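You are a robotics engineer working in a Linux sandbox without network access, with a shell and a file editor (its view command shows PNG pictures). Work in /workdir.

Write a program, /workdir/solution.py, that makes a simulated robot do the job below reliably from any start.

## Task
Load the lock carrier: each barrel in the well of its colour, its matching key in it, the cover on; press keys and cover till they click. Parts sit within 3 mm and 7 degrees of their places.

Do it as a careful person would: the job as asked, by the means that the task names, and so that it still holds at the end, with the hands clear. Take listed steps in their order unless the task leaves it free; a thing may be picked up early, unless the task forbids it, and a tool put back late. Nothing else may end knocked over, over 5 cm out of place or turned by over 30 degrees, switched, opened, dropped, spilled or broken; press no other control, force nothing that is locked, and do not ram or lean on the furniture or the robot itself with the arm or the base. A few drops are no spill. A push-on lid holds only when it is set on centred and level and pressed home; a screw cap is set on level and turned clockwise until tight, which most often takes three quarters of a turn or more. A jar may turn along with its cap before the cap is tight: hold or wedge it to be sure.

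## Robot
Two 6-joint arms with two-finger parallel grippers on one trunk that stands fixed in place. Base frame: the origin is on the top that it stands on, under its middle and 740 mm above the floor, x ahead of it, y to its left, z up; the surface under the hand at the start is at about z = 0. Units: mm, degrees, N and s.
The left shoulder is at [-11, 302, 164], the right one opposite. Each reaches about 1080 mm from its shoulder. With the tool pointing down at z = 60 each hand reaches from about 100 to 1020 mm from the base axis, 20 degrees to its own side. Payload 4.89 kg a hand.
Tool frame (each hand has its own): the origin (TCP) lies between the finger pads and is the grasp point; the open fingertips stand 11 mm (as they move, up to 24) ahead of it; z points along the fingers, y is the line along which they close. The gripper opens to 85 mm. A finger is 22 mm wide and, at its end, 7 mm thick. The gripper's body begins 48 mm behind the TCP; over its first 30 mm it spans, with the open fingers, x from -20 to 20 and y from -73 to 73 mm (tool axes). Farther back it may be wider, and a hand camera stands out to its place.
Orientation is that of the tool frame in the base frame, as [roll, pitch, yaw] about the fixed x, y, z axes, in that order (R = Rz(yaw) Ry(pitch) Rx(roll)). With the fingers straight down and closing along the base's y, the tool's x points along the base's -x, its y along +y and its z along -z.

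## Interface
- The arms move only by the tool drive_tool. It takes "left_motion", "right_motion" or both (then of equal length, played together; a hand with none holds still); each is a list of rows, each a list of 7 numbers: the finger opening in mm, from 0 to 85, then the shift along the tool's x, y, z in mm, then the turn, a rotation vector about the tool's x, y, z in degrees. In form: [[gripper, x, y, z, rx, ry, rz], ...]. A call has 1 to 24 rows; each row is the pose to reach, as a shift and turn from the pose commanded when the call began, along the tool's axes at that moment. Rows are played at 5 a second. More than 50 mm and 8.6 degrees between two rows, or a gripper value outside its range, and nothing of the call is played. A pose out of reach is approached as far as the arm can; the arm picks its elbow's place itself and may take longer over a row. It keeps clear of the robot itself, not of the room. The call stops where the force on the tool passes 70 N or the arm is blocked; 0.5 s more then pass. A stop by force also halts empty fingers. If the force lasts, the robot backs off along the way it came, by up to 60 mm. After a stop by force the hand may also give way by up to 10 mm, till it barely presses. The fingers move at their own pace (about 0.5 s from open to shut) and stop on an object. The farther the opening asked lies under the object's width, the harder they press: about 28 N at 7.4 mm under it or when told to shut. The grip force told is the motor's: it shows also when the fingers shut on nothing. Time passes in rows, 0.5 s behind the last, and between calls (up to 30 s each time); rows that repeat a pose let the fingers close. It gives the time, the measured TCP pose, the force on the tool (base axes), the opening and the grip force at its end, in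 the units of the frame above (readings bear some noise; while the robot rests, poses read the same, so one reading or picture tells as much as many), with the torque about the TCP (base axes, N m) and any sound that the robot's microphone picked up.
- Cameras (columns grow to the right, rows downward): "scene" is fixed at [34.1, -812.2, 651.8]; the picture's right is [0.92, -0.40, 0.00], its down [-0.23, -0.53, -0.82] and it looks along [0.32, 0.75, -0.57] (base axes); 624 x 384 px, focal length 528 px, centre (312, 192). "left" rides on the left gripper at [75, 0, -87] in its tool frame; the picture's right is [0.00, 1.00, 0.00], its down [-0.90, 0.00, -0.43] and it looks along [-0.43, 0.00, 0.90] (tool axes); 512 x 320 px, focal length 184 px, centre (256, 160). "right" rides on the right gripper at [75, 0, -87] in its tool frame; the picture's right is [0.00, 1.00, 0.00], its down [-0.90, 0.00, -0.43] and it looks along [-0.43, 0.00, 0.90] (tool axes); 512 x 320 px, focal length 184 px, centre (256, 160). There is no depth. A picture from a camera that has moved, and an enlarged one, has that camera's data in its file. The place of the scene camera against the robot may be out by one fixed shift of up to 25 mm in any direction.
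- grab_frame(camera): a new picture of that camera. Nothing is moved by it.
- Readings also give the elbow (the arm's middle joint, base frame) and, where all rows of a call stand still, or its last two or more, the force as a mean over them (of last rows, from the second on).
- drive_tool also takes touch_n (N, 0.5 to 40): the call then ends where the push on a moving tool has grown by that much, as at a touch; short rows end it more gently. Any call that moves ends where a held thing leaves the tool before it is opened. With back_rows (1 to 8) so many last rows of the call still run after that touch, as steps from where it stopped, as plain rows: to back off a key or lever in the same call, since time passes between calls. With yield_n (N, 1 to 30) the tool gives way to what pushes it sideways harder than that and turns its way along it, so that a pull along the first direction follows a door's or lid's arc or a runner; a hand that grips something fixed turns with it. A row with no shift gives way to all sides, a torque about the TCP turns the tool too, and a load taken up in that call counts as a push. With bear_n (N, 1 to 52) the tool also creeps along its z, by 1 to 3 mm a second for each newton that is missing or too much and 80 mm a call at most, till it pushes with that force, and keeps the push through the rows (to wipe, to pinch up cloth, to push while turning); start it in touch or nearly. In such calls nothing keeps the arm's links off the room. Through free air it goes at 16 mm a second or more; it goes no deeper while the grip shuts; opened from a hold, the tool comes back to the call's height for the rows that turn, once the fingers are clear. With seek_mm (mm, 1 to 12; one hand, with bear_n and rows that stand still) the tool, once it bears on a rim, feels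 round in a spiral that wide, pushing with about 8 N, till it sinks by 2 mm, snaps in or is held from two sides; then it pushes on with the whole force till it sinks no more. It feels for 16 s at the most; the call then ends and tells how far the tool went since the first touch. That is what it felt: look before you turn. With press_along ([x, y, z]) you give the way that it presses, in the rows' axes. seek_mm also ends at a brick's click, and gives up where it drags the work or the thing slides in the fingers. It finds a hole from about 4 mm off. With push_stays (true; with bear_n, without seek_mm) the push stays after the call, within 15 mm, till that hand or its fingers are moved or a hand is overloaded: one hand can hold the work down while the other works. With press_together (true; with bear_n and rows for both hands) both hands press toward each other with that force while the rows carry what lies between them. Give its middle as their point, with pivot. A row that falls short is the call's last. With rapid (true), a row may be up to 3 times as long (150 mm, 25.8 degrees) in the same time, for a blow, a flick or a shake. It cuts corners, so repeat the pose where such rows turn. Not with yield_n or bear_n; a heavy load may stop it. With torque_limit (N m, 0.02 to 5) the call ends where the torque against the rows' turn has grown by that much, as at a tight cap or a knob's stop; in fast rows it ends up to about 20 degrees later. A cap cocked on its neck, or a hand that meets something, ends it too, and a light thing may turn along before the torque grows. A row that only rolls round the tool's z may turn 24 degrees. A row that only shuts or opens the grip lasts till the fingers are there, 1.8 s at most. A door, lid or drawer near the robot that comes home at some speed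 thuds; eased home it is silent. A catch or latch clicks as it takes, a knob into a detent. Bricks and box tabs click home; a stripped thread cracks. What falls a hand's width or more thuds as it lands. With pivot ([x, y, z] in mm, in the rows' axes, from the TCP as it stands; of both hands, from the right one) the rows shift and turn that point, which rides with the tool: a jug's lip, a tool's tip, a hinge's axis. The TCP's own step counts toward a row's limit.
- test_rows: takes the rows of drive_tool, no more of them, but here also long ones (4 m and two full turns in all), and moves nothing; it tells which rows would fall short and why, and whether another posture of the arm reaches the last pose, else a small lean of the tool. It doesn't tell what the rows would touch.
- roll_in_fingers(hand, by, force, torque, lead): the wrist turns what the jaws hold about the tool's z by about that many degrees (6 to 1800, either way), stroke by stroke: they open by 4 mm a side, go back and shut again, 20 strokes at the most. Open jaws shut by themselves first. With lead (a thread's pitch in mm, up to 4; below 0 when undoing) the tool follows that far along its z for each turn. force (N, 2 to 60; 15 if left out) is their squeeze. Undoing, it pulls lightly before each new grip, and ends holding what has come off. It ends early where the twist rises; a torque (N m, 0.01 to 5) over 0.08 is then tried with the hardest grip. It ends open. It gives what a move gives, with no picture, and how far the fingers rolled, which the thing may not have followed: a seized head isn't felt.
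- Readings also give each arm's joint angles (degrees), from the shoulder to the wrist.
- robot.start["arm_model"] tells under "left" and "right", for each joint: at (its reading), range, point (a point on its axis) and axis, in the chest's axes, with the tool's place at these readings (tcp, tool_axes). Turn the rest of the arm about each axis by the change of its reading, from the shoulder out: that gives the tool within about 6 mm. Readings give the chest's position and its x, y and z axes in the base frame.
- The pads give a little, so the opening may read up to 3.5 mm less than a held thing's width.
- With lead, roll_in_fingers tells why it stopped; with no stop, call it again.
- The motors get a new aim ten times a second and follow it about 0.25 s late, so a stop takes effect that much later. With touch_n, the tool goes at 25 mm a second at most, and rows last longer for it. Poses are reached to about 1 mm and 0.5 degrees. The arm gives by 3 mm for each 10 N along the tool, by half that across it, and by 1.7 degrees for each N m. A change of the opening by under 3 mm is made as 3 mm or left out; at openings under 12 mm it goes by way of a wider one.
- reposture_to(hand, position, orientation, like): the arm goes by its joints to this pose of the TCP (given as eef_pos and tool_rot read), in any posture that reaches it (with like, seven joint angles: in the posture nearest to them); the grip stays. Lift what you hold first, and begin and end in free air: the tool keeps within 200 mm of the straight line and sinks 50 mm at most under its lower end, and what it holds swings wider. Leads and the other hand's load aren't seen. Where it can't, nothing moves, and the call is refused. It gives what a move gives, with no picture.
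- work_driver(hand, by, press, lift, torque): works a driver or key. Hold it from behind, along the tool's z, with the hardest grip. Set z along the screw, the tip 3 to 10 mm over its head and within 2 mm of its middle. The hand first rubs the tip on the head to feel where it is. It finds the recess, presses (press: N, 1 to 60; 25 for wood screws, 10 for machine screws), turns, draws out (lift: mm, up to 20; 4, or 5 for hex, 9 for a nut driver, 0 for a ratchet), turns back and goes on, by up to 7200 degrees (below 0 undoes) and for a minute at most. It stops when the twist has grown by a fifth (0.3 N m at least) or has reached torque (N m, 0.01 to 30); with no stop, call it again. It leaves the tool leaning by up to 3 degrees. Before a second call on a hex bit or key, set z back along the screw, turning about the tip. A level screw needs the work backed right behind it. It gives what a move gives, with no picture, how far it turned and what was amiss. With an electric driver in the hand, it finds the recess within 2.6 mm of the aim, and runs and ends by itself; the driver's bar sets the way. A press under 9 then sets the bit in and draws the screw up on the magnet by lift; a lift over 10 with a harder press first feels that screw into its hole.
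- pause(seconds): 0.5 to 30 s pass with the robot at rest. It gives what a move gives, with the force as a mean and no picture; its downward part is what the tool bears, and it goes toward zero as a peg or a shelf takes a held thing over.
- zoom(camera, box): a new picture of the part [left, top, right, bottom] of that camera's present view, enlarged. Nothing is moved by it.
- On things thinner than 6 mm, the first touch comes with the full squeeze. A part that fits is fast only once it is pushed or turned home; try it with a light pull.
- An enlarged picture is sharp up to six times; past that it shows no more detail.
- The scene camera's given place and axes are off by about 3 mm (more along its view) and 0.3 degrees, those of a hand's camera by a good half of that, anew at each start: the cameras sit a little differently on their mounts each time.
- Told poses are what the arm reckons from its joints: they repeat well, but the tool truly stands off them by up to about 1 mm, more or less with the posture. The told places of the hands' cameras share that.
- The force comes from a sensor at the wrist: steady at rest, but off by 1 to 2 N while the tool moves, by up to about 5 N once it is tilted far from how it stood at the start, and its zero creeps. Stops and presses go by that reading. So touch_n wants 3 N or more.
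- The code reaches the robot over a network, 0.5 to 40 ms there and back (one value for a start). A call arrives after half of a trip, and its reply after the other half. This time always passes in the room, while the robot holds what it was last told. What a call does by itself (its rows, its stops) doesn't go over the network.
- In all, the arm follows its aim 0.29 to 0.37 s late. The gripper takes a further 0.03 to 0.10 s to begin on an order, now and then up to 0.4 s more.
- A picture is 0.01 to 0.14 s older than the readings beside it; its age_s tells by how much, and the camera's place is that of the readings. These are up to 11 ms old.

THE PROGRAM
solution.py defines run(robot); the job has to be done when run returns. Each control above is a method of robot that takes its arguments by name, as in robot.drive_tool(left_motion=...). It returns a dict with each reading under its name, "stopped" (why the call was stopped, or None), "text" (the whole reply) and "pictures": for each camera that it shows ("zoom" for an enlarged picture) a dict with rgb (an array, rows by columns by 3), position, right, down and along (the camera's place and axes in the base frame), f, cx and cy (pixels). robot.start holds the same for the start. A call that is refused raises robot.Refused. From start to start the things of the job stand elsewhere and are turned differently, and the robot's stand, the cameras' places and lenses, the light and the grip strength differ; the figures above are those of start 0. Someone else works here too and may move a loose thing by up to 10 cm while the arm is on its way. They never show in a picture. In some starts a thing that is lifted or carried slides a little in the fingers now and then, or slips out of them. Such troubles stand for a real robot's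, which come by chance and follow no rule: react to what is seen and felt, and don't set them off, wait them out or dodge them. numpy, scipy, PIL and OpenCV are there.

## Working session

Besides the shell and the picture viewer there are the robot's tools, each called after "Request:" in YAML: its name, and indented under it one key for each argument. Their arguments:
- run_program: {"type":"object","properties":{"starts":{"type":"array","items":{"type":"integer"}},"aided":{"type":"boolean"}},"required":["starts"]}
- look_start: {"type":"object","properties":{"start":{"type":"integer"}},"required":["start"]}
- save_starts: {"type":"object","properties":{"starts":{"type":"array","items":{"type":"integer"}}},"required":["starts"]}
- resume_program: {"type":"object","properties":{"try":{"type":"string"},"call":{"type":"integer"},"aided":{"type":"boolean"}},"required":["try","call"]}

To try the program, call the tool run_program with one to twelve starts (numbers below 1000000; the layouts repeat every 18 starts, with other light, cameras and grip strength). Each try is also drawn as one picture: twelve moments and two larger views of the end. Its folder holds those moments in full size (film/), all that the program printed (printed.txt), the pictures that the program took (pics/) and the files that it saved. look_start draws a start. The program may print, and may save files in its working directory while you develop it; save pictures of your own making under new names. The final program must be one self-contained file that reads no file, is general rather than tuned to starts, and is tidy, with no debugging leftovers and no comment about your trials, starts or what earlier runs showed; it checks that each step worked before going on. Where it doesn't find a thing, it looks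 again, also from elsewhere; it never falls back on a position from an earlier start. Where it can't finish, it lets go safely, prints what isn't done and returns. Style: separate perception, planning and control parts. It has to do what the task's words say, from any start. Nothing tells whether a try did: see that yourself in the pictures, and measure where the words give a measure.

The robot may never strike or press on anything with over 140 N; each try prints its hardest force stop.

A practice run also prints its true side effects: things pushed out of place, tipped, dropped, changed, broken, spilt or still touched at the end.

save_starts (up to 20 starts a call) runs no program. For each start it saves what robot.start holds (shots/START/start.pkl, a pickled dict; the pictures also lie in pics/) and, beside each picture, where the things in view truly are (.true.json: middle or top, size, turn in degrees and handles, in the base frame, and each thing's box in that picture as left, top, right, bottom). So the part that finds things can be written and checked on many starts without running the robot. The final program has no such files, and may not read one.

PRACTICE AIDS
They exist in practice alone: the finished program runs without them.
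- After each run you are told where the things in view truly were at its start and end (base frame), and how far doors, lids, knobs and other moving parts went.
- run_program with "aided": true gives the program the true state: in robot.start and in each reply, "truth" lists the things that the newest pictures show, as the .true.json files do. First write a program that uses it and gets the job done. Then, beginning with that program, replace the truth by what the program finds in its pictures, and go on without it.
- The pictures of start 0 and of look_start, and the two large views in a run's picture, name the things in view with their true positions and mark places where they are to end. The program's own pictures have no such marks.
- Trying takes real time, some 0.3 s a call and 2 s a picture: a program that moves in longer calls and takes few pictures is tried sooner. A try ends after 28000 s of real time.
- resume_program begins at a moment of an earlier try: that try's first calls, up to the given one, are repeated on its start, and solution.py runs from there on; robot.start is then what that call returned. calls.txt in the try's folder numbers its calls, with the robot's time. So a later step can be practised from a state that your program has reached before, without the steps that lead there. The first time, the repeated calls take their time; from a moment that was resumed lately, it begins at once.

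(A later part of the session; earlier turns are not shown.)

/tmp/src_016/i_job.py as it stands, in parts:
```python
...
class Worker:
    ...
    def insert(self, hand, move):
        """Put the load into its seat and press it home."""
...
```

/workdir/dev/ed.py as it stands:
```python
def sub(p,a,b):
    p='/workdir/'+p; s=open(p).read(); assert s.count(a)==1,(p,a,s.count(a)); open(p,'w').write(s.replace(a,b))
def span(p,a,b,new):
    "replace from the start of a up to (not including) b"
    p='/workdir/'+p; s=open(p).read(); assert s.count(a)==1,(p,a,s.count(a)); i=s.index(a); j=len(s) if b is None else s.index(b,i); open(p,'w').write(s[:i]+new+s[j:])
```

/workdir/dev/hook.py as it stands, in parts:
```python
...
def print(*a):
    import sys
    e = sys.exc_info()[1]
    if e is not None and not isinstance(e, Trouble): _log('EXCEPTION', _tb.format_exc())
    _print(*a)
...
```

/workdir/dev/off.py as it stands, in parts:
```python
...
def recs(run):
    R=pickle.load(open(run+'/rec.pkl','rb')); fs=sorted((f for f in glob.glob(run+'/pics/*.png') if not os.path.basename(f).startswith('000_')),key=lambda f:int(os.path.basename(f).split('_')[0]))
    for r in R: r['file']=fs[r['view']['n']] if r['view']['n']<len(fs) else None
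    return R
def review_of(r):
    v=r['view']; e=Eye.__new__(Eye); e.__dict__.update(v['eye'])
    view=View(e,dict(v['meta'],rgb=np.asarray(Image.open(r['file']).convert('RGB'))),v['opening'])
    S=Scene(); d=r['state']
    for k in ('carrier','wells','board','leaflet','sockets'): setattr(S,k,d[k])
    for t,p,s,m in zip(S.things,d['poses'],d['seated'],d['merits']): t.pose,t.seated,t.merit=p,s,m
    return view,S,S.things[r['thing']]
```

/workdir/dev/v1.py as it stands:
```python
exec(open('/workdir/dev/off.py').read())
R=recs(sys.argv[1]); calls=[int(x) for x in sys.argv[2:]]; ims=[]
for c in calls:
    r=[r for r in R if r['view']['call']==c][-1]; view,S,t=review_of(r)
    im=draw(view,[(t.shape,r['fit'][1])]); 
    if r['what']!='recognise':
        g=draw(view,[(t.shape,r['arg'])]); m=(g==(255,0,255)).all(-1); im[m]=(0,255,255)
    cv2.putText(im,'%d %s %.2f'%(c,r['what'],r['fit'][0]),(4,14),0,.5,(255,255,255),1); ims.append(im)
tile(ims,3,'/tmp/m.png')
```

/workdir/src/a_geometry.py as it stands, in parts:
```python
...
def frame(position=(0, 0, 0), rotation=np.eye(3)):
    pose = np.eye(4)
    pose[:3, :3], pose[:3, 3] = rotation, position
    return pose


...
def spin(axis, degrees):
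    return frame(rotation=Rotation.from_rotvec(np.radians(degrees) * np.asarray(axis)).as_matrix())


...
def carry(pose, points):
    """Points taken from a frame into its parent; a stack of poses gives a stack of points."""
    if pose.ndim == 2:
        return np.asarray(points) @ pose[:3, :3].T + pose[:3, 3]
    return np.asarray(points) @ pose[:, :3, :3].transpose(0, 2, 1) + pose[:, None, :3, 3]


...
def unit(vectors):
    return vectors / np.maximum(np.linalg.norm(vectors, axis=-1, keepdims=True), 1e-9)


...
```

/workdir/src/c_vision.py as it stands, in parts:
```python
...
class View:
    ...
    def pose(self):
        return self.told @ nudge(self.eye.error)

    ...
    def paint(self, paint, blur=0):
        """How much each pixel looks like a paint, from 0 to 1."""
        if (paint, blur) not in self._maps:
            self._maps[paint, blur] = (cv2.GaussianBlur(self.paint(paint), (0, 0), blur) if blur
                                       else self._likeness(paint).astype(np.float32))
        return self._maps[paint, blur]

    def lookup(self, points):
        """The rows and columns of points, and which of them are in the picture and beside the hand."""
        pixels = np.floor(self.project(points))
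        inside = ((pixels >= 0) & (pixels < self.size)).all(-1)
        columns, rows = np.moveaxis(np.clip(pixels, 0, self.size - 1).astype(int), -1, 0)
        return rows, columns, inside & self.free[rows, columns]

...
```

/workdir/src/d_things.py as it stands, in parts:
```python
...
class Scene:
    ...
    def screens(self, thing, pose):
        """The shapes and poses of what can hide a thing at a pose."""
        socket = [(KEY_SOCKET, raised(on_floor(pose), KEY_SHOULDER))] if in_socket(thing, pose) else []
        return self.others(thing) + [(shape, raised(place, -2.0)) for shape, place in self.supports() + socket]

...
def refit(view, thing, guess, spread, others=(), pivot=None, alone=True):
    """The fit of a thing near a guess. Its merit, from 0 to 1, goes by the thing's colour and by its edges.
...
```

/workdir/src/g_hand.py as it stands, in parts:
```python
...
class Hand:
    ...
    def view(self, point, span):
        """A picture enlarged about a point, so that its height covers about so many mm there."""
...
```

```bash
cd /workdir; awk -F'[][ ]' -v a=55 -v b=75 '$2>=a && $2<=b' runs/024_start134/log.txt | cut -c1-200; echo; awk -F'[][ ]' -v a=140 -v b=180 '$2>=a && $2<=b' runs/024_start134/log.txt | grep -v test_rows| cut -c1-200; echo; awk -F'[][ ]' -v a=280 -v b=300 '$2>=a && $2<=b' runs/024_start135/log.txt | cut -c1-200; echo; grep -A8 -B8 "finds no way" runs/024_start142/log.txt | cut -c1-200; python dev/v1.py runs/024_start135 289 294
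```

```text
[56 t115]       recognise error [1.5, -2.2, 0.1] lean 90/90
[56 t115]   place yellow barrel 0.71 [120.5, 266.8, 7.1] yaw -123 lean 90 seat -
[56 t115] visited (200, 100, 90) board [270.9, 261.4, 4.5] yaw 92 lean 0 leaflet [418.0, -23.0] missing []
[56 t115] plan red barrel left cost 3.9 w 17 home True tilt-in-thing 0 goal [187.0, -56.0, 16.0] tool lean 0 cpu 1.3
[60 t124]       recognise error [0.6, 0.1, -0.5] lean 0/0
[60 t124]   place red barrel 0.76 [219.6, 272.1, 29.5] yaw 115 lean 0 seat -
[60 t124] plan red barrel left cost 2.0 w 17 home True tilt-in-thing 0 goal [187.0, -56.0, 16.0] tool lean 0 cpu 1.3
[61 t124]   test_rows left hand would fall short: row 2 (row 2: the arm would meet the robot's body; short by 13.0 mm and 0.0 degrees; another posture of the arm reaches the last pose)
[61 t124] TROUBLE the left arm finds no way
[61 t124] plan red barrel left cost 4.3 w 17 home True tilt-in-thing 15 goal [187.0, -56.0, 16.0] tool lean 15 cpu 1.3
[65 t129]       recognise error [0.6, 0.2, -0.5] lean 0/0
[65 t129]   place red barrel 0.75 [219.6, 272.2, 29.5] yaw 115 lean 0 seat -
[65 t129] plan red barrel left cost 2.8 w 17 home True tilt-in-thing 15 goal [187.0, -56.0, 16.0] tool lean 15 cpu 1.4
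[69 t136]   feel False off [-0.2, 0.4, -0.1] rot [-0.2, 0.0, -0.1] f [0.0, -0.6, 0.4] w 30.4 clicks 0
[70 t137]   grip 0 w 16.8 moved [-0.2, 0.2, 0.0] f [-0.4, 0.0, -0.1]
[75 t145]   held red barrel 0.54  [-0.1, 0.6, -0.1, -0.1, 0.3, 0.2]
[75 t145]       fit_held error [0.3, -1.1, 0.0] lean 0/1

[151 t260]   calibrate 3 [0.92, 0.32, 1.63, 0.05, 0.04, 0.0] 0.16
[151 t260]   carrier [268.1, -15.7, 17.0] yaw 26 lean 0 [1.2, 0.7, 0.2]
[159 t260] TROUBLE the right arm finds no way
[159 t260] plan yellow barrel right cost 10.8 w 33 home False tilt-in-thing 105 goal [257.0, 109.0, 7.0] tool lean 18 cpu 15.7
[163 t280]       recognise error [0.2, -0.6, 0.0] lean 90/90
[163 t280]   place yellow barrel 0.64 [119.2, 268.4, 7.0] yaw -123 lean 90 seat -
[163 t280] plan yellow barrel right cost 9.0 w 33 home False tilt-in-thing 105 goal [257.0, 109.0, 7.0] tool lean 18 cpu 18.7
[167 t306]   feel False off [-0.7, -0.5, -0.0] rot [-0.1, -0.5, -0.2] f [0.0, 0.3, 0.5] w 47.2 clicks 0
[168 t308]   grip 0 w 32.3 moved [-0.4, -0.2, 0.3] f [-0.2, 0.7, 0.4]
[173 t313]   held yellow barrel 0.61  [-0.1, -0.4, 0.1, 0.1, 0.1, -0.8]
[173 t313]       fit_held error [-0.4, -0.2, -0.7] lean 91/91
[173 t313]   onward right cost 0.6 w 33 home False tilt-in-thing 106 goal [257.0, 109.0, 7.0] tool lean 18
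[175 t320]   feel False off [0.2, 0.2, 0.5] rot [0.0, 0.0, 0.0] f [0.2, 0.1, -0.2] w 32.3 clicks 0
[176 t320]   held yellow barrel 0.67  [-0.1, -0.4, 0.1, 0.1, 0.1, -0.8]
[176 t320]       fit_held error [-0.3, 0.0, 0.3] lean 90/90
[176 t320]   onward right cost 0.5 w 33 home False tilt-in-thing 106 goal [257.0, 109.0, 7.0] tool lean 18
[178 t323]   feel True off [-0.2, -0.2, 6.1] rot [0.0, 0.1, 0.0] f [0.4, 0.6, 1.2] w 32.3 clicks 0
[179 t325]   grip 40 w 40.5 moved [0.0, 0.0, 0.0] f [0.0, 0.5, 1.0]

[281 t452]       fit_seated error [-1.3, 0.4, 2.1] lean 0/0
[281 t452]   place red key 0.82 [141.7, -122.6, 61.1] yaw 10 lean 0 seat [-0.9, -0.2, 2.1, 0.1, -0.3, -0.3]
[281 t452] plan blue key left cost 3.8 w 22 home True tilt-in-thing 0 goal [178.0, -116.0, 57.0] tool lean 0 cpu 0.7
[285 t455]       recognise error [-0.1, -0.2, 18.4] lean 155/0
[285 t455]   weak blue key 0.29 [301.0, -287.0, 44.0]
[285 t455]   place blue key 0.29 [300.9, -287.2, 50.4] yaw -120 lean 155 seat -
[285 t455] plan blue key left cost 12.5 w 22 home False tilt-in-thing 120 goal [419.0, -62.0, 3.0] tool lean 30 cpu 30.8
[289 t488]       recognise error [-2.3, -3.6, 0.0] lean 0/0
[289 t488]   weak blue key 0.27 [304.0, -283.0, 40.0]
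[289 t488] TROUBLE it is no longer where it was
[294 t494]       recognise error [-0.6, -1.5, -0.0] lean 0/0
[294 t494]   weak blue key 0.31 [300.0, -289.0, 35.0]
[294 t494]   place blue key 0.31 [300.4, -288.5, 32.0] yaw -107 lean 0 seat -
[296 t494]       recognise error [-0.0, 0.0, 0.0] lean 0/0
[296 t494]   place blue key 0.57 [301.0, -287.0, 32.0] yaw 60 lean 0 seat -
[296 t494] visited (np.float64(334.05393691186447), np.float64(-229.0025446993667), 0) board [321.2, 150.2, 4.5] yaw 94 lean 0 leaflet [487.0, -154.0] missing []
[296 t494] plan blue key left cost 4.0 w 22 home True tilt-in-thing 0 goal [178.0, -116.0, 57.0] tool lean 0 cpu 0.7
[300 t505]       recognise error [2.8, 3.4, 0.0] lean 0/0
[300 t505]   weak blue key 0.28 [301.0, -287.0, 44.0]
[300 t505]   place blue key 0.28 [303.8, -283.6, 32.0] yaw 55 lean 0 seat -
[300 t505] plan blue key left cost 1.9 w 22 home True tilt-in-thing 0 goal [178.0, -116.0, 57.0] tool lean 0 cpu 0.6

[167 t268]   held yellow barrel 0.74  [-0.3, 0.1, -0.2, 0.1, -0.3, -0.2]
[167 t268]       fit_held error [-0.4, 0.3, 0.6] lean 0/0
[168 t268]   onward left cost 0.6 w 33 home True tilt-in-thing 0 goal [234.0, -89.0, 16.0] tool lean 0
[170 t272]   feel True off [0.2, -0.2, 6.2] rot [-0.3, 0.2, -0.2] f [0.1, -0.5, 1.5] w 32.8 clicks 0
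[171 t274]   grip 40 w 39.6 moved [0.0, 0.0, 0.0] f [0.0, -0.3, 0.7]
[174 t277]       fit_seated error [0.7, 0.3, -0.4] lean 0/0
[174 t277]   place yellow barrel 0.90 [233.7, -88.7, 36.6] yaw 136 lean 0 seat [0.3, -0.5, 0.1, 0.1, 0.1, -0.3]
[174 t277] plan purple barrel left cost 13.3 w 33 home False tilt-in-thing 30 goal [270.0, 90.0, 9.0] tool lean 30 cpu 3.3
[174 t277] TROUBLE the left arm finds no way
[174 t277] plan purple barrel left cost 15.3 w 33 home False tilt-in-thing 45 goal [270.0, 90.0, 9.0] tool lean 45 cpu 3.0
[179 t290]       recognise error [1.2, 0.2, 0.0] lean 90/90
[179 t290]   place purple barrel 0.66 [175.2, 142.2, 7.0] yaw -91 lean 90 seat -
[179 t290] plan purple barrel left cost 13.1 w 33 home False tilt-in-thing 45 goal [270.0, 90.0, 9.0] tool lean 45 cpu 3.1
[183 t299]   feel False off [0.0, -0.2, -0.1] rot [0.1, -0.2, -0.3] f [0.9, -0.4, -0.7] w 46.8 clicks 0
[184 t300]   grip 0 w 32.8 moved [0.1, -0.1, 0.0] f [0.4, -0.8, -1.6]
[186 t303]   STOPPED stopped in row 5 (left hand): the held thing left the tool; the commanded pose is now the measured one
[186 t303] TROUBLE the left arm stopped in row 5 (left hand): the held thing left the tool; the commanded pose is now the measured one
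```

View /tmp/m.png

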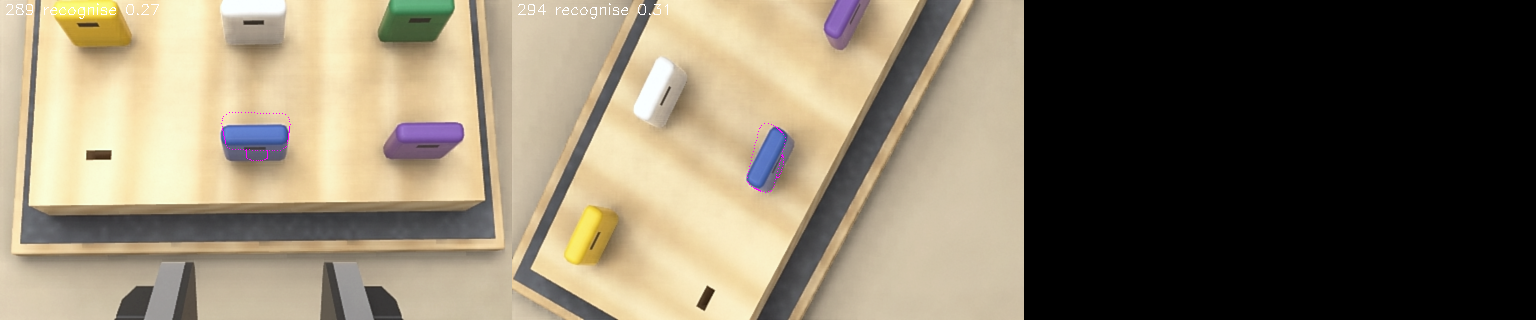

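```bash
cd /workdir; cat src/c_vision.py
```

```text
# ======================================================================================
# Perception: pictures
# ======================================================================================

PICTURE_SIZE = np.array([512, 320])
TABLE_TINT = np.exp([0.15, 0.0, -0.30])

# Hue (middle, half width) and saturation (rising from, to, falling from, to) in log-chroma.
PAINTS = {"red": (3, 22, 1.1, 1.7, 8, 9), "maroon": (11, 22, 0.6, 0.95, 1.65, 2.0),
          "purple": (64, 24, 0.5, 0.9, 8, 9), "blue": (119, 22, 0.45, 0.8, 8, 9),
          "green": (211, 35, 0.5, 0.9, 8, 9), "yellow": (277, 20, 1.15, 1.75, 8, 9),
          "brass": (283, 26, 0.45, 0.85, 1.4, 2.2), "table": (297, 30, 0.16, 0.24, 0.43, 0.52)}


def linear_light(rgb):
    return (np.asarray(rgb, np.float32) / 255) ** 2.2


def log_chroma(light):
    logs = np.log(cv2.GaussianBlur(light, (0, 0), 0.8) + 0.002)
    return logs[..., 0] - logs[..., 1], logs[..., 2] - logs[..., 1], logs.max(-1)


def camera_pose(picture):
    axes = np.array([picture["right"], picture["down"], picture["along"]], float).T
    return frame(picture["position"], Rotation.from_matrix(axes).as_matrix())


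class Eye:
    """A hand's camera: its told mount, the error of that mount and its colour cast."""

    def __init__(self, picture, tool):
        self.mount = inverse(tool) @ camera_pose(picture)
        self.focal = picture["f"]
        self.error = np.zeros(6)
        self.calibrated = False
        self.cast = np.ones(3, np.float32)

    def balance(self, picture):
        """Take the colour cast from a wide picture in which the table is the largest beige thing."""
        red, blue, level = log_chroma(linear_light(picture["rgb"]))
        beige = (level > -2.2) & (level < -0.03) & (abs(red - 0.18) < 0.3) & (abs(blue + 0.42) < 0.3)
        if beige.mean() < 0.05:
            return
        counts, reds, blues = np.histogram2d(red[beige], blue[beige], 30)
        row, column = np.unravel_index(ndimage.gaussian_filter(counts, 1).argmax(), counts.shape)
        beige &= (abs(red - reds[row]) < 0.06) & (abs(blue - blues[column]) < 0.06)
        self.cast = (np.exp([np.median(red[beige]), 0, np.median(blue[beige])]) / TABLE_TINT).astype(np.float32)


class View:
    """One picture of a hand's camera."""

    def __init__(self, eye, picture, opening):
        self.eye = eye
        self.told = camera_pose(picture)
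        self.tool = self.told @ inverse(eye.mount)
        self.focal, self.centre = picture["f"], np.array([picture["cx"], picture["cy"]])
        self.light = linear_light(picture["rgb"]) / eye.cast
        self.size = np.array(self.light.shape[1::-1])
        self.hand = finger_solids(opening) + [PALM]
        red, blue, self.level = log_chroma(self.light)
        self.greenness = cv2.GaussianBlur(-red - 0.52 * blue, (0, 0), 1.0)
        self.glaring = np.asarray(picture["rgb"]).min(-1) > 244
        self.hue, self.saturation = np.degrees(np.arctan2(blue, red)), np.hypot(red, blue)
        self.free = ~self.covered([carry(self.tool, solid.corners) for solid in self.hand], 1 if eye.calibrated else 4)
        self._maps, self.ignored = {}, {}
        table = self.free & (self._tinted("table") > 0.5) & (self.level > -2.5)
        self.level -= np.median(self.level[table]) if table.mean() > 0.03 else np.percentile(self.level, 99) - 0.3

    @property
    def pose(self):
        return self.told @ nudge(self.eye.error)

    @property
    def position(self):
        return self.pose[:3, 3]

    def project(self, points, pose=None):
        local = carry(inverse(self.pose if pose is None else pose), points)
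        return self.centre + self.focal * local[..., :2] / np.maximum(local[..., 2:], 1.0)

    def meet(self, pixels, height):
        """Where the rays of these pixels meet a level plane."""
        pose, slopes = self.pose, (np.asarray(pixels, float) - self.centre) / self.focal
        rays = slopes @ pose[:3, :2].T + pose[:3, 2]
        return pose[:3, 3] + rays * ((height - pose[2, 3]) / np.minimum(rays[..., 2], -0.02))[..., None]

    def scale(self, point):
        """Pixels per mm at a point."""
        return self.focal / max(carry(inverse(self.pose), point)[2], 20.0)

    def covered(self, bodies, border):
        """The pixels that convex bodies (their corners) cover, with a border of some pixels."""
        mask = np.zeros(self.light.shape[:2], np.uint8)
        for corners in bodies:
            outline = cv2.convexHull(np.clip(self.project(corners), -9999, 9999).astype(np.int32))
            cv2.fillConvexPoly(mask, outline, 1)
            cv2.polylines(mask, [outline], True, 1, int(2 * border) + 1)
        return mask > 0

    def blank(self, paint, bodies):
        """From now on, take no notice of a paint where these bodies (their corners) are."""
        if bodies:
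            self.ignored[paint] = self.covered(bodies, 2.0 * self.scale(bodies[0][0]) + 1)
            kept = self.paint(paint) * ~self.ignored[paint]
            self._maps = {key: likeness for key, likeness in self._maps.items() if key[0] != paint} | {(paint, 0): kept}

    def _tinted(self, paint):
        hue, width, *steps = PAINTS[paint]
        away = np.abs((self.hue - hue + 180) % 360 - 180)
        return (ramp(away, width * 1.3, width * 0.7) * ramp(self.saturation, *steps[:2])
                * ramp(self.saturation, steps[3], steps[2]))

    def _likeness(self, paint):
        grey = ramp(self.saturation, 0.26, 0.15)
        if paint == "white":
            return np.maximum(grey * ramp(self.level, -1.1, -0.5), self.glaring)
        if paint == "glass":
            return ramp(self.greenness, 0.05, 0.11) * ramp(self.greenness, 0.5, 0.35)
        if paint == "wood":
            return 1 - self.paint("dark")
        if paint == "print":
            return ramp(self.saturation, 0.26, 0.15) * ramp(self.level, -1.5, -1.0) * 0.5 + 0.5 * (1 - self.paint("table"))
        if paint == "steel":
            return grey * ramp(self.level, -1.9, -1.3)
        if paint == "dark":
            return ramp(self.saturation, 0.7, 0.4) * ramp(self.level, -0.9, -1.4)
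        if paint == "hole":
            return np.maximum(ramp(self.level, -0.6, -1.3), 0.6 * self.paint("brass"))
        if paint == "label":
            return np.max([self.paint(colour) for colour in COLOURS], axis=0)
        if paint == "brass":
            return np.maximum(self._tinted(paint), 0.45 * ramp(self.level, -1.4, -2.0) * ramp(self.saturation, 1.0, 0.7))
        lit = ramp(self.level, -1.2, -0.8) if paint == "table" else ramp(self.level, -4.2, -3.4)
        return self._tinted(paint) * lit

    def paint(self, paint, blur=0):
        """How much each pixel looks like a paint, from 0 to 1."""
        if (paint, blur) not in self._maps:
            self._maps[paint, blur] = (cv2.GaussianBlur(self.paint(paint), (0, 0), blur) if blur
                                       else self._likeness(paint).astype(np.float32))
        return self._maps[paint, blur]

    def lookup(self, points):
        """The rows and columns of points, and which of them are in the picture and beside the hand."""
        pixels = np.floor(self.project(points))
        inside = ((pixels >= 0) & (pixels < self.size)).all(-1)
        columns, rows = np.moveaxis(np.clip(pixels, 0, self.size - 1).astype(int), -1, 0)
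        return rows, columns, inside & self.free[rows, columns]

    def hidden(self, points, others, grown=0.6):
        """Which points lie behind the hand or behind the other things (shape and pose)."""
        behind = np.zeros(len(points), bool)
        bodies = [(self.hand, self.tool, 0.3)]
        bodies += [(shape.opaque, pose, grown) for shape, pose in others]
        for solids, pose, margin in bodies:
            local, eye = carry(inverse(pose), points), carry(inverse(pose), self.position)
            for solid in solids:
                behind |= solid.hides(local, eye, margin)
        return behind

    def blobs(self, paint, height, least, most):
        """The middles (pixels) of the patches of a paint whose area, at that height, is in range."""
        mask = ((self.paint(paint) > 0.5) & self.free).astype(np.uint8)
        _, _, stats, middles = cv2.connectedComponentsWithStats(mask)
        found = []
        for pixels, middle in zip(stats[1:, cv2.CC_STAT_AREA], middles[1:] + 0.5):
            place = self.meet(middle, height)
            if pixels >= 5 and on_table(place) and least < pixels / self.scale(place) ** 2 < most:
                found.append((pixels, middle))
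        return [middle for _, middle in sorted(found, key=lambda item: -item[0])[:25]]


def on_table(point):
    """Whether a point is in the stretch of table that the hands work on."""
    return 0 < point[0] < 640 and abs(point[1]) < 560


# ======================================================================================
# Perception: matching shapes by their paints
# ======================================================================================

PAINT_WEIGHTS = {"own": 1.0, "brass": 0.6, "hole": 1.5, "steel": 0.1, "dark": 0.3, "label": 1.5,
                 "glass": 0.08, "wood": 0.3, "print": 1.0, "table": 1.0}


def paint_areas(view, shape, colour, poses, count=None):
    """For each paint and pose: the area that should show in the view, and the part that does."""
    points, normals = carry(poses, shape.points[:count]), shape.normals[:count] @ poses[:, :3, :3].transpose(0, 2, 1)
    rows, columns, seen = view.lookup(points)
    shown = shape.areas[:count] * seen * np.maximum(dot(normals, unit(view.position - points)), 0)
    shown *= len(shape.points) / points.shape[1]
    blur = round(0.25 * shape.spacing * view.scale(points[0, 0]))
    areas = {}
    for paint in set(shape.paints[:count]):
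        part, name = shape.paints[:count] == paint, colour if paint == "own" else paint
        pixels = rows[:, part], columns[:, part]
        heeded = shown[:, part] * ~view.ignored[name][pixels] if name in view.ignored else shown[:, part]
        likeness = view.paint(name, blur)[pixels]
        if name == "white":  # upright white faces take on the tint of the table
            likeness = np.maximum(likeness, 0.5 * (normals[:, part, 2] < 0.5) * view.paint("table", blur)[pixels])
        areas[paint] = heeded.sum(1), (heeded * likeness).sum(1)
    return areas


def paint_score(view, shape, colour, poses, count=None):
    """For each pose: the area that bears the right paint less the area that doesn't."""
    return np.concatenate([sum(PAINT_WEIGHTS[paint] * (right - 0.42 * shown) for paint, (shown, right)
                               in paint_areas(view, shape, colour, poses[k:k + 300], count).items())
                           for k in range(0, len(poses), 300)])


def paint_share(view, shape, paint, pose):
    """The area of a paint that should show, and the share of it that does."""
    shown, right = paint_areas(view, shape, "white", pose[None])[paint]
    return shown[0], right[0] / max(shown[0], 1e-6)


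def own_areas(view, shape, colour, pose):
    """The area of a thing's own colour: as it should show, as it does, and as there is round about."""
    shown, right = paint_areas(view, shape, colour, pose[None])["own"]
    corners = carry(pose, np.concatenate([solid.corners for solid in shape.solids if solid.paint == "own"]))
    scale = view.scale(corners.mean(0))
    return shown[0], right[0], view.paint(colour)[view.covered([corners], 5 * scale) & view.free].sum() / scale ** 2


def improve(view, shape, colour, pose, spread, pivot=None, rounds=7, count=700):
    """The best pose near the given one. The spread is along and about the axes of a pivot frame."""
    random = np.random.default_rng(1)
    pivot = frame(carry(pose, shape.middle)) if pivot is None else pivot
    mean, spread = np.zeros(6), np.asarray(spread, float)
    for _ in range(rounds):
        steps = mean + spread * random.standard_normal((90, 6))
        steps[0] = mean
        moves = np.tile(np.eye(4), (len(steps), 1, 1))
        moves[:, :3, :3], moves[:, :3, 3] = Rotation.from_rotvec(np.radians(steps[:, 3:])).as_matrix(), steps[:, :3]
        best = steps[np.argsort(-paint_score(view, shape, colour, pivot @ moves @ inverse(pivot) @ pose, count))[:12]]
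        mean, spread = best[:6].mean(0), 0.3 * spread + 0.8 * best.std(0)
    return pivot @ nudge(mean) @ inverse(pivot) @ pose


def guesses_at(view, pixel, anchor, rests, step):
    """Every resting pose and heading that puts the anchor point of a shape on the ray of a pixel."""
    turns = spread_out(np.zeros((1, 3)), np.arange(0, 360, step))
    poses = (turns[None] @ np.array(rests)[:, None]).reshape(-1, 4, 4)
    anchors = carry(poses, [anchor])[:, 0]
    poses[:, :3, 3] += view.meet(np.tile(pixel, (len(poses), 1)), anchors[:, 2]) - anchors
    return poses


def best_guesses(view, shape, colour, guesses, keep, spread=(3, 3, 0, 0, 0, 9), count=450):
    """The most promising of many poses, each improved on the table's plane, the best first."""
    chosen = []
    for index in np.argsort(-paint_score(view, shape, colour, guesses, count))[:40 * keep]:
        gaps = [apart(guesses[index], other) for other in chosen]
        if len(chosen) < keep and all(distance > 8 or angle > 35 for distance, angle in gaps):
            chosen.append(guesses[index])
    improved = np.array([improve(view, shape, colour, pose, spread, rounds=6, count=count) for pose in chosen])
    return improved[np.argsort(-paint_score(view, shape, colour, improved))]


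# ======================================================================================
# Perception: measuring shapes by their edges
# ======================================================================================

READINGS_PER_VIEW, EDGE_ERROR = 16, 0.2


class Trace:
    """Where the edges of a shape lie in a view, searched within a reach (mm) of a guess."""

    def __init__(self, view, shape, pose, reach, others=()):
        self.view = view
        shown = shape.visible_edges(carry(inverse(pose), view.position))
        world = carry(pose, shape.edge_points[shown])
        pixels = view.project(world)
        along = view.project(world + 0.1 * shape.edge_tangents[shown] @ pose[:3, :3].T) - pixels
        self.scale = view.scale(carry(pose, shape.middle))
        keep = ((pixels > 4) & (pixels < view.size - 4)).all(1) & ~view.hidden(world, others)
        keep &= np.linalg.norm(along, axis=1) > 0.02 * self.scale
        self.points, pixels, along = shape.edge_points[shown][keep], pixels[keep], unit(along[keep])
        self.normals = along[:, ::-1] * (1, -1)
        self.reach = max(reach * self.scale, 1.6)
        offsets, self.weights = self._search(pixels, along) if keep.any() else (np.zeros(0), np.zeros(0))
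        self.pixels = pixels + offsets[:, None] * self.normals

    def _search(self, pixels, along):
        steps = np.arange(-np.ceil(self.reach) - 4, np.ceil(self.reach) + 4.1, 0.5)
        lines = pixels[:, None] + steps[:, None] * self.normals[:, None] - 0.5
        profile = np.mean([cv2.remap(self.view.light, (lines + side * along[:, None]).astype(np.float32), None,
                                     cv2.INTER_CUBIC, borderMode=cv2.BORDER_REPLICATE) for side in (-1, 0, 1)], axis=0)
        slope = np.linalg.norm(ndimage.gaussian_filter1d(profile, 1.8, axis=1, order=1), axis=2)
        brightness = np.linalg.norm(ndimage.gaussian_filter1d(profile, 4, axis=1), axis=2)
        contrast = slope / (brightness + 0.03)
        peak = (slope > np.roll(slope, 1, 1)) & (slope >= np.roll(slope, -1, 1)) & (np.abs(steps) <= self.reach)
        merit = peak * np.sqrt(contrast) * np.exp(-0.7 * (steps / self.reach) ** 2)
        rows, best = np.arange(len(pixels)), merit.argmax(1).clip(1, len(steps) - 2)
        before, at, after = (slope[rows, best + k] for k in (-1, 0, 1))
        fine = np.clip(0.25 * (before - after) / np.minimum(before - 2 * at + after, -1e-9), -0.5, 0.5)
        return steps[best] + fine, peak[rows, best] * ramp(contrast[rows, best], 0.008, 0.04)

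    def misses(self, pose, camera=None):
        return ((self.view.project(carry(pose, self.points), camera) - self.pixels) * self.normals).sum(1)

    def residuals(self, pose):
        """Robust misses in units of their likely error. A whole view counts as a few independent readings."""
        width = max(self.reach / 4, 0.5)
        misses = self.misses(pose) / width
        worth = self.weights * READINGS_PER_VIEW / max(self.weights.sum(), 60)
        return np.sign(misses) * np.sqrt(np.log1p(misses ** 2) * worth) * width / max(EDGE_ERROR * self.scale, 0.35)

    def support(self, pose):
        """The share of the edge points that have an edge of the picture on them."""
        close = np.abs(self.misses(pose)) < max(0.8, 0.2 * self.scale)
        return float(np.sum(close & (self.weights > 0.2)) / max(len(close), 20))


def measure(view, shape, pose, spread, pivot=None, expected=None, reaches=(2.2, 1.3, 0.8, 0.5), others=()):
    """The pose that fits the edges best, and their support.

    The spread tells how far the pose is likely to be from the expected one, along and about
    the axes of a pivot frame.
    """
    expected = pose if expected is None else expected
    pivot = frame(carry(expected, shape.middle)) if pivot is None else pivot
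    rest = inverse(pivot) @ expected
    step = offset(pivot, pose @ inverse(rest))
    for reach in reaches:
        trace = Trace(view, shape, pivot @ nudge(step) @ rest, reach, others)

        def residuals(trial):
            return np.r_[trace.residuals(pivot @ nudge(trial - 100) @ rest), (trial - 100) / spread]

        step = least_squares(residuals, step + 100, method="lm", diff_step=1e-6, xtol=1e-5, max_nfev=90).x - 100
    pose = pivot @ nudge(step) @ rest
    return pose, trace.support(pose)


def calibrate(views, carrier, others):
    """The error of a camera's mount and the carrier's pose that make views of it agree, and their mismatch (mm)."""
    poses = [measure(view, CARRIER, improve(view, CARRIER, None, carrier, (2, 2, 0, 0, 0, 0.7), count=2500),
                     (9, 9, 9, 2, 2, 3), reaches=(2.5, 1.3, 0.7), others=others)[0] for view in views]
    traces = [Trace(view, CARRIER, pose, 0.7, others) for view, pose in zip(views, poses)]
    weights = [0.3 * trace.weights * (np.abs(trace.misses(pose)) < 1) for trace, pose in zip(traces, poses)]
    carrier = on_floor(carrier)

    def misses(trial):
        return [trace.misses(carrier @ nudge(trial[6:]), trace.view.told @ nudge(trial[:6])) for trace in traces]

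    def residuals(trial):
        likely = (2, 2, 2, 0.25, 0.25, 0.25, 9, 9, 0.7, 0.1, 0.1, 5)
        return np.concatenate([miss * weight for miss, weight in zip(misses(trial), weights)] + [trial / likely])

    solution = least_squares(residuals, np.zeros(12), method="lm").x
    mismatch = max(np.median(np.abs(miss)) / trace.scale if len(miss) > 40 else np.inf
                   for miss, trace in zip(misses(solution), traces))
    return solution[:6], carrier @ nudge(solution[6:]), mismatch
```

```bash
cd /workdir; cat > /tmp/a.py <<'E'
exec(open('/workdir/dev/off.py').read())
R=recs('runs/024_start135')
for c in (285,289,294,300):
    r=[r for r in R if r['view']['call']==c][-1]; v,S,t=review_of(r)
    tr=r['true']; pose=frame(np.array(tr['centre'])-(0,0,2))@spin(Z,-120)
    rows,cols,seen=v.lookup(carry(pose,KEY.points)); n=KEY.normals@pose[:3,:3].T
    facing=dot(n,unit(v.position-carry(pose,KEY.points)))>0.15
    own=(KEY.paints=='own')&seen&facing
    for name,m in (('top',own&(n[:,2]>0.8)),('side',own&(n[:,2]<0.2))):
        print(c,name,m.sum(),'hue',np.percentile(v.hue[rows[m],cols[m]],[10,50,90]).round(),'sat',np.percentile(v.saturation[rows[m],cols[m]],[10,50,90]).round(2),'lev',np.median(v.level[rows[m],cols[m]]).round(2), 'cast',v.eye.cast.round(2))
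    print(refit(v,t,pose,RESTING_SPREAD,S.screens(t,pose)).merit)
E
python /tmp/a.py; cat dev/t10.py; for r in runs/019* runs/024*; do grep -h "place" $r/log.txt | awk -v r=$r '{for(i=1;i<=NF;i++) if($i=="place"){n=$(i+1)" "$(i+2); m=$(i+3); if($(i+1)=="cover"){n="cover"; m=$(i+2)}; if(m<0.5) print r, $1, n, m}}'; done | awk '{print $3,$4}' | sort | uniq -c | sort -rn | head -20
```

```text
285 top 56 hue [ 86. 122. 123.] sat [0.33 1.29 1.36] lev -0.18 cast [1.04 1.   0.95]
285 side 238 hue [46. 88. 99.] sat [0.24 0.48 0.64] lev -1.28 cast [1.04 1.   0.95]
0.4262837930036045
289 top 56 hue [118. 119. 121.] sat [1.14 1.18 1.29] lev -0.08 cast [1.04 1.   0.95]
289 side 206 hue [11. 87. 92.] sat [0.22 0.41 0.48] lev -1.25 cast [1.04 1.   0.95]
0.4750833672382826
294 top 56 hue [119. 120. 122.] sat [1.17 1.21 1.31] lev -0.15 cast [1.04 1.   0.95]
294 side 183 hue [29. 76. 94.] sat [0.21 0.3  0.46] lev -1.11 cast [1.04 1.   0.95]
0.557209364846304
300 top 56 hue [ 97. 121. 122.] sat [0.57 1.24 1.33] lev -0.19 cast [1.04 1.   0.95]
300 side 238 hue [14. 85. 96.] sat [0.23 0.45 0.58] lev -1.3 cast [1.04 1.   0.95]
0.4174088634591881
# recognise on recorded views
exec(open('/workdir/dev/off.py').read())
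want=sys.argv[2] if len(sys.argv)>2 else ''
for r in recs(sys.argv[1]):
    if r['what']!='recognise' or not r['true']: continue
    view,S,t=review_of(r)
    if want not in t.name: continue
    near=r['fit'][1] is not None and np.linalg.norm(carry(r['fit'][1],t.shape.middle)-r['true']['centre'])<25
    if not near and len(sys.argv)<4: continue
    view.blank(t.colour,S.fixtures(t.colour))
    t0=time.time(); f=recognise(view,t,r['arg'],S); dt=time.time()-t0
    if f.pose is None: print(r['view']['call'],t.name,'none', near); continue
    e=(carry(f.pose,t.shape.middle)-r['true']['centre']).round(1).tolist()
    tr=r['true']
    print(r['view']['call'],t.name,'old %.2f new %.2f'%(r['fit'][0],f.merit),e,'lean %.0f/%s'%(lean(f.pose),tr['tilt']),'yaw %.1f/%s'%(heading(f.pose[:3,0]),tr.get('yaw',tr.get('turn'))),'%.1fs'%dt,flush=True)
     11 blue key
      5 blue barrel
      4 white key
      3 green key
      3 cover 0.43
      3  
      2 yellow barrel
      2 purple barrel
      2 cover 0.42
      1 cover 0.49
      1 cover 0.48
      1 cover 0.47
      1 cover 0.41
      1 cover 0.40
      1 cover 0.31
```

```bash
cd /workdir; cat > /tmp/a.py <<'E'
exec(open('/workdir/dev/off.py').read())
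import collections
D=collections.defaultdict(list)
for run in sorted(glob.glob('runs/019*')+glob.glob('runs/024*')):
  for r in recs(run):
    tr=r['true']
    if r['what']!='recognise' or not tr or r['fit'][1] is None or r['thing']==12: continue
    sh=KEY if r['thing']>=6 else BARREL
    if np.linalg.norm(carry(r['fit'][1],sh.middle)-tr['centre'])>2.5: continue
    v,S,t=review_of(r); pose=r['fit'][1]
    rows,cols,seen=v.lookup(carry(pose,sh.points)); n=sh.normals@pose[:3,:3].T
    facing=dot(n,unit(v.position-carry(pose,sh.points)))>0.25
    m=(sh.paints=='own')&seen&facing&(n[:,2]<0.3)
    if m.sum()<40: continue
    h=(v.hue[rows[m],cols[m]]+30)%360-30
    D[t.name].append((np.median(v.paint(t.colour)[rows[m],cols[m]]),np.median(h),np.median(v.saturation[rows[m],cols[m]]),np.median(v.level[rows[m],cols[m]]),r['fit'][0]))
for k,a in D.items():
    a=np.array(a); a=a[np.argsort(a[:,0])]
    print(k,len(a),'low share %.2f'%(a[:,0]<0.5).mean(),[tuple(x) for x in a[:4].round(2).tolist()])
E
python /tmp/a.py
```

```text
red key 24 low share 0.00 [(0.58, -17.57, 1.77, -0.53, 0.64), (0.67, -16.35, 1.76, -0.68, 0.68), (0.7, -15.84, 1.75, -0.92, 0.69), (0.73, -15.68, 1.79, -0.56, 0.7)]
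blue key 24 low share 0.71 [(0.07, 95.29, 0.52, -1.31, 0.47), (0.08, 95.28, 0.53, -1.19, 0.44), (0.09, 96.45, 0.53, -1.41, 0.47), (0.11, 95.31, 0.56, -1.44, 0.46)]
purple barrel 37 low share 0.00 [(1.0, 58.96, 1.5, -0.79, 0.57), (1.0, 62.0, 1.66, -1.37, 0.78), (1.0, 60.27, 1.57, -0.78, 0.74), (1.0, 60.03, 1.57, -1.04, 0.78)]
red barrel 28 low share 0.07 [(0.0, -11.54, 1.11, -1.14, 0.68), (0.0, -10.1, 1.14, -1.09, 0.72), (0.98, -4.98, 1.71, -0.83, 0.71), (1.0, 3.04, 2.66, -0.68, 0.71)]
green barrel 28 low share 0.00 [(1.0, 210.6, 1.92, -1.53, 0.66), (1.0, 220.33, 1.42, -1.62, 0.82), (1.0, 219.86, 1.46, -1.29, 0.79), (1.0, 220.95, 1.46, -1.36, 0.75)]
blue barrel 48 low share 0.02 [(0.0, 98.02, 0.39, -1.42, 0.61), (1.0, 116.5, 1.12, -0.88, 0.73), (1.0, 125.12, 1.55, -1.09, 0.73), (1.0, 123.09, 1.45, -0.7, 0.62)]
yellow barrel 47 low share 0.04 [(0.48, 285.23, 1.44, -0.58, 0.64), (0.49, 286.08, 1.44, -0.67, 0.56), (0.65, 284.12, 1.54, -0.63, 0.59), (0.87, 283.18, 1.67, -0.52, 0.58)]
white barrel 29 low share 0.03 [(0.18, 295.45, 0.23, -0.65, 0.75), (1.0, 312.52, 0.05, -0.49, 0.77), (1.0, 296.6, 0.07, -0.09, 0.73), (1.0, 299.48, 0.1, -0.08, 0.8)]
green key 20 low share 0.30 [(0.36, 249.01, 0.99, -2.02, 0.57), (0.43, 247.52, 1.03, -1.95, 0.6), (0.45, 246.91, 1.0, -1.7, 0.54), (0.46, 246.83, 1.02, -1.67, 0.54)]
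yellow key 21 low share 0.00 [(1.0, 283.63, 2.3, -0.67, 0.83), (1.0, 280.5, 2.54, 0.02, 0.8), (1.0, 282.38, 2.41, -0.45, 0.83), (1.0, 282.92, 2.47, -0.78, 0.62)]
purple key 23 low share 0.00 [(0.7, 44.68, 0.83, -1.02, 0.53), (0.78, 44.24, 0.9, -1.2, 0.71), (0.9, 45.86, 0.92, -1.29, 0.75), (0.9, 46.63, 0.9, -1.21, 0.55)]
white key 19 low share 0.84 [(0.0, 305.49, 0.35, -0.5, 0.63), (0.0, 303.55, 0.34, -0.4, 0.64), (0.0, 302.75, 0.31, -0.19, 0.63), (0.0, 305.63, 0.31, -0.4, 0.56)]
```

```bash
cd /workdir; cat > /tmp/e.py <<'E'
import sys; sys.path.insert(0,'/workdir/dev')
from ed import sub, span
v='/workdir/src/c_vision.py'
sub(v,'''          "brass": (283, 26, 0.45, 0.85, 1.4, 2.2), "table": (297, 30, 0.16, 0.24, 0.43, 0.52)}
''','''          "brass": (283, 26, 0.45, 0.85, 1.4, 2.2), "table": (297, 30, 0.16, 0.24, 0.43, 0.52),
          "slate": (90, 22, 0.2, 0.32, 0.8, 1.1), "olive": (243, 18, 0.55, 0.85, 1.4, 1.8)}
# What upright faces look like in the warm light that the table throws back, and how much that counts.
WARMED = {"white": ("table", 0.5), "blue": ("slate", 0.85), "green": ("olive", 0.85)}
''')
sub(v,'''        if name == "white":  # upright white faces take on the tint of the table
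            likeness = np.maximum(likeness, 0.5 * (normals[:, part, 2] < 0.5) * view.paint("table", blur)[pixels])
''','''        if name in WARMED:
            tint, weight = WARMED[name]
            likeness = np.maximum(likeness, weight * (normals[:, part, 2] < 0.5) * view.paint(tint, blur)[pixels])
''')
E
python /tmp/e.py; export OMP_NUM_THREADS=1; (python dev/t10.py runs/024_start135 "blue key" ; python dev/t10.py runs/024_start135 "green key"; python dev/t10.py runs/024_start135 "blue barrel"; python dev/t10.py runs/019_start117 "blue") > /tmp/o1 & (for r in 024_start133 024_start137 024_start140; do python dev/t10.py runs/$r "blue"; python dev/t10.py runs/$r "green";  done) > /tmp/o2; wait; cat /tmp/o1 /tmp/o2
```

```text
43 blue key old 0.59 new 0.59 [-0.8, 0.6, -0.0] lean 0/0 yaw 59.6/-120.0 2.8s
285 blue key old 0.29 new 0.29 [-0.1, -0.2, 18.4] lean 155/0 yaw -120.2/-120.0 3.4s
289 blue key old 0.27 new 0.27 [-2.3, -3.6, 0.0] lean 0/0 yaw 58.5/-120.0 3.4s
294 blue key old 0.31 new 0.31 [-0.6, -1.5, -0.0] lean 0/0 yaw -107.0/-120.0 3.3s
296 blue key old 0.57 new 0.57 [-0.0, 0.0, 0.0] lean 0/0 yaw 60.0/-120.0 3.3s
300 blue key old 0.28 new 0.28 [2.8, 3.4, 0.0] lean 0/0 yaw 54.8/-120.0 3.1s
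44 green key old 0.54 new 0.54 [-0.1, 0.7, 0.0] lean 0/0 yaw 59.7/-120.0 2.6s
332 green key old 0.73 new 0.73 [-0.4, 0.6, -0.0] lean 0/0 yaw -120.1/-120.0 0.6s
24 blue barrel old 0.60 new 0.60 [-0.8, 0.4, -0.5] lean 0/0 yaw -179.0/-179.0 2.1s
102 blue barrel old 0.74 new 0.74 [-0.9, 0.4, -0.5] lean 0/0 yaw -179.0/-179.0 0.9s
24 blue barrel old 0.65 new 0.65 [-1.4, -0.3, -0.5] lean 0/0 yaw -178.9/-179.0 1.0s
43 blue barrel old 0.00 new 0.00 [-1.4, -0.3, -0.5] lean 0/0 yaw -178.9/-179.0 3.0s
43 blue key old 0.58 new 0.58 [-1.2, 0.0, -0.0] lean 0/0 yaw 60.2/-120.0 2.6s
175 blue barrel old 0.75 new 0.75 [-1.0, 0.8, -0.5] lean 0/0 yaw -178.9/-179.0 1.0s
186 blue barrel old 0.74 new 0.74 [-1.0, -0.2, -0.5] lean 0/0 yaw -176.5/-176.0 0.9s
191 blue barrel old 0.75 new 0.75 [-0.6, 0.4, -0.5] lean 0/0 yaw -176.2/-176.0 1.0s
202 blue barrel old 0.74 new 0.74 [-0.9, -0.6, -0.5] lean 0/0 yaw -175.7/-176.0 0.9s
207 blue barrel old 0.75 new 0.75 [-0.9, 0.0, -0.5] lean 0/0 yaw -175.5/-176.0 1.0s
416 blue key old 0.56 new 0.56 [-1.0, 0.4, -0.0] lean 0/0 yaw 59.9/-120.0 3.1s
31 blue barrel old 0.76 new 0.76 [-0.1, 0.9, 0.0] lean 90/90 yaw 71.4/71.0 1.0s
43 blue key old 0.74 new 0.74 [0.9, 1.2, -0.0] lean 0/0 yaw 111.6/-68.0 0.6s
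78 blue barrel old 0.69 new 0.69 [-0.4, 1.1, -0.0] lean 90/90 yaw 71.3/71.0 1.1s
100 blue barrel old 0.75 new 0.75 [0.6, 0.7, -0.3] lean 90/90 yaw -18.7/-19.0 1.1s
101 blue barrel old 0.74 new 0.74 [0.7, 0.7, -0.3] lean 90/90 yaw -18.5/-19.0 1.1s
125 blue barrel old 0.78 new 0.78 [0.1, 1.6, -0.6] lean 0/0 yaw 90.4/90.0 1.1s
126 blue barrel old 0.77 new 0.77 [0.1, 1.5, -0.5] lean 0/0 yaw 90.3/90.0 1.1s
308 blue key old 0.53 new 0.53 [-0.2, 0.9, -0.0] lean 0/0 yaw 110.9/-69.0 3.6s
26 green barrel old 0.71 new 0.71 [0.7, 0.9, -0.5] lean 0/0 yaw -116.7/-117.0 0.9s
44 green key old 0.40 new 0.40 [1.2, -0.4, -0.0] lean 0/0 yaw 100.9/-68.0 2.6s
152 green barrel old 0.78 new 0.78 [0.2, 0.6, -0.5] lean 0/0 yaw -116.4/-117.0 1.1s
335 green key old 0.60 new 0.60 [0.0, 0.9, -0.0] lean 0/0 yaw 111.2/-69.0 3.1s
25 blue barrel old 0.71 new 0.71 [0.4, -0.7, -0.5] lean 0/0 yaw -118.3/-118.0 0.9s
26 blue key old 0.61 new 0.61 [0.7, -1.1, 0.0] lean 0/0 yaw -79.6/-79.0 1.7s
78 blue barrel old 0.71 new 0.71 [0.4, -0.2, -0.5] lean 0/0 yaw -118.1/-118.0 1.1s
233 blue key old 0.56 new 0.56 [0.0, -0.1, -0.0] lean 0/0 yaw 100.8/-79.0 3.1s
37 green barrel old 0.66 new 0.66 [0.9, -0.2, -0.5] lean 0/0 yaw -80.9/-81.0 0.9s
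44 green key old 0.54 new 0.54 [0.0, -0.1, 0.0] lean 0/0 yaw 101.6/-79.0 2.5s
106 green barrel old 0.81 new 0.81 [0.3, -0.1, -0.5] lean 0/0 yaw -80.6/-81.0 1.0s
260 green key old 0.68 new 0.68 [0.3, 0.3, 0.0] lean 0/0 yaw 100.8/-79.0 0.6s
24 blue barrel old 0.49 new 0.49 [0.7, -1.5, 0.1] lean 90/90 yaw -94.0/-94.0 2.0s
44 blue key old 0.60 new 0.60 [-0.3, -1.0, 0.0] lean 0/0 yaw 77.8/-102.0 2.4s
96 blue barrel old 0.77 new 0.77 [-0.2, -1.1, 0.1] lean 90/90 yaw -94.4/-94.0 1.1s
101 blue barrel old 0.78 new 0.78 [-0.3, -1.1, 0.0] lean 90/90 yaw -94.1/-94.0 1.0s
123 blue barrel old 0.69 new 0.69 [0.2, -0.2, -0.4] lean 90/90 yaw -94.8/-94.0 0.9s
124 blue barrel old 0.66 new 0.66 [0.2, -0.3, -0.4] lean 90/90 yaw -94.8/-94.0 1.0s
148 blue barrel old 0.77 new 0.77 [-0.0, -1.1, -0.5] lean 0/0 yaw 59.3/60.0 0.9s
149 blue barrel old 0.74 new 0.74 [-0.0, -1.2, -0.5] lean 0/0 yaw 59.2/60.0 1.0s
328 blue key old 0.57 new 0.57 [-0.6, -0.9, -0.0] lean 0/0 yaw 77.3/-102.0 3.0s
25 green barrel old 0.65 new 0.65 [0.8, -1.1, -0.5] lean 0/0 yaw -134.9/-135.0 0.8s
45 green key old 0.51 new 0.51 [0.7, -0.9, 0.0] lean 0/0 yaw -102.7/-102.0 2.3s
175 green barrel old 0.82 new 0.82 [0.3, -1.2, -0.5] lean 0/0 yaw -135.2/-135.0 1.0s
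355 green key old 0.68 new 0.68 [0.1, -0.8, -0.0] lean 0/0 yaw -102.5/-102.0 0.6sTraceback (most recent call last):
  File "/tmp/e.py", line 4, in <module>
    sub(v,'''          "brass": (283, 26, 0.45, 0.85, 1.4, 2.2), "table": (297, 30, 0.16, 0.24, 0.43, 0.52)}
    ~~~^^^^^^^^^^^^^^^^^^^^^^^^^^^^^^^^^^^^^^^^^^^^^^^^^^^^^^^^^^^^^^^^^^^^^^^^^^^^^^^^^^^^^^^^^^^^^^^^^^^^^
    ''','''          "brass": (283, 26, 0.45, 0.85, 1.4, 2.2), "table": (297, 30, 0.16, 0.24, 0.43, 0.52),
    ^^^^^^^^^^^^^^^^^^^^^^^^^^^^^^^^^^^^^^^^^^^^^^^^^^^^^^^^^^^^^^^^^^^^^^^^^^^^^^^^^^^^^^^^^^^^^^^^^^^^^^
    ...<2 lines>...
    WARMED = {"white": ("table", 0.5), "blue": ("slate", 0.85), "green": ("olive", 0.85)}
    ^^^^^^^^^^^^^^^^^^^^^^^^^^^^^^^^^^^^^^^^^^^^^^^^^^^^^^^^^^^^^^^^^^^^^^^^^^^^^^^^^^^^^
    ''')
    ^^^^
  File "/workdir/dev/ed.py", line 2, in sub
    p='/workdir/'+p; s=open(p).read(); assert s.count(a)==1,(p,a,s.count(a)); open(p,'w').write(s.replace(a,b))
                       ~~~~^^^
FileNotFoundError: [Errno 2] No such file or directory: '/workdir//workdir/src/c_vision.py'
```

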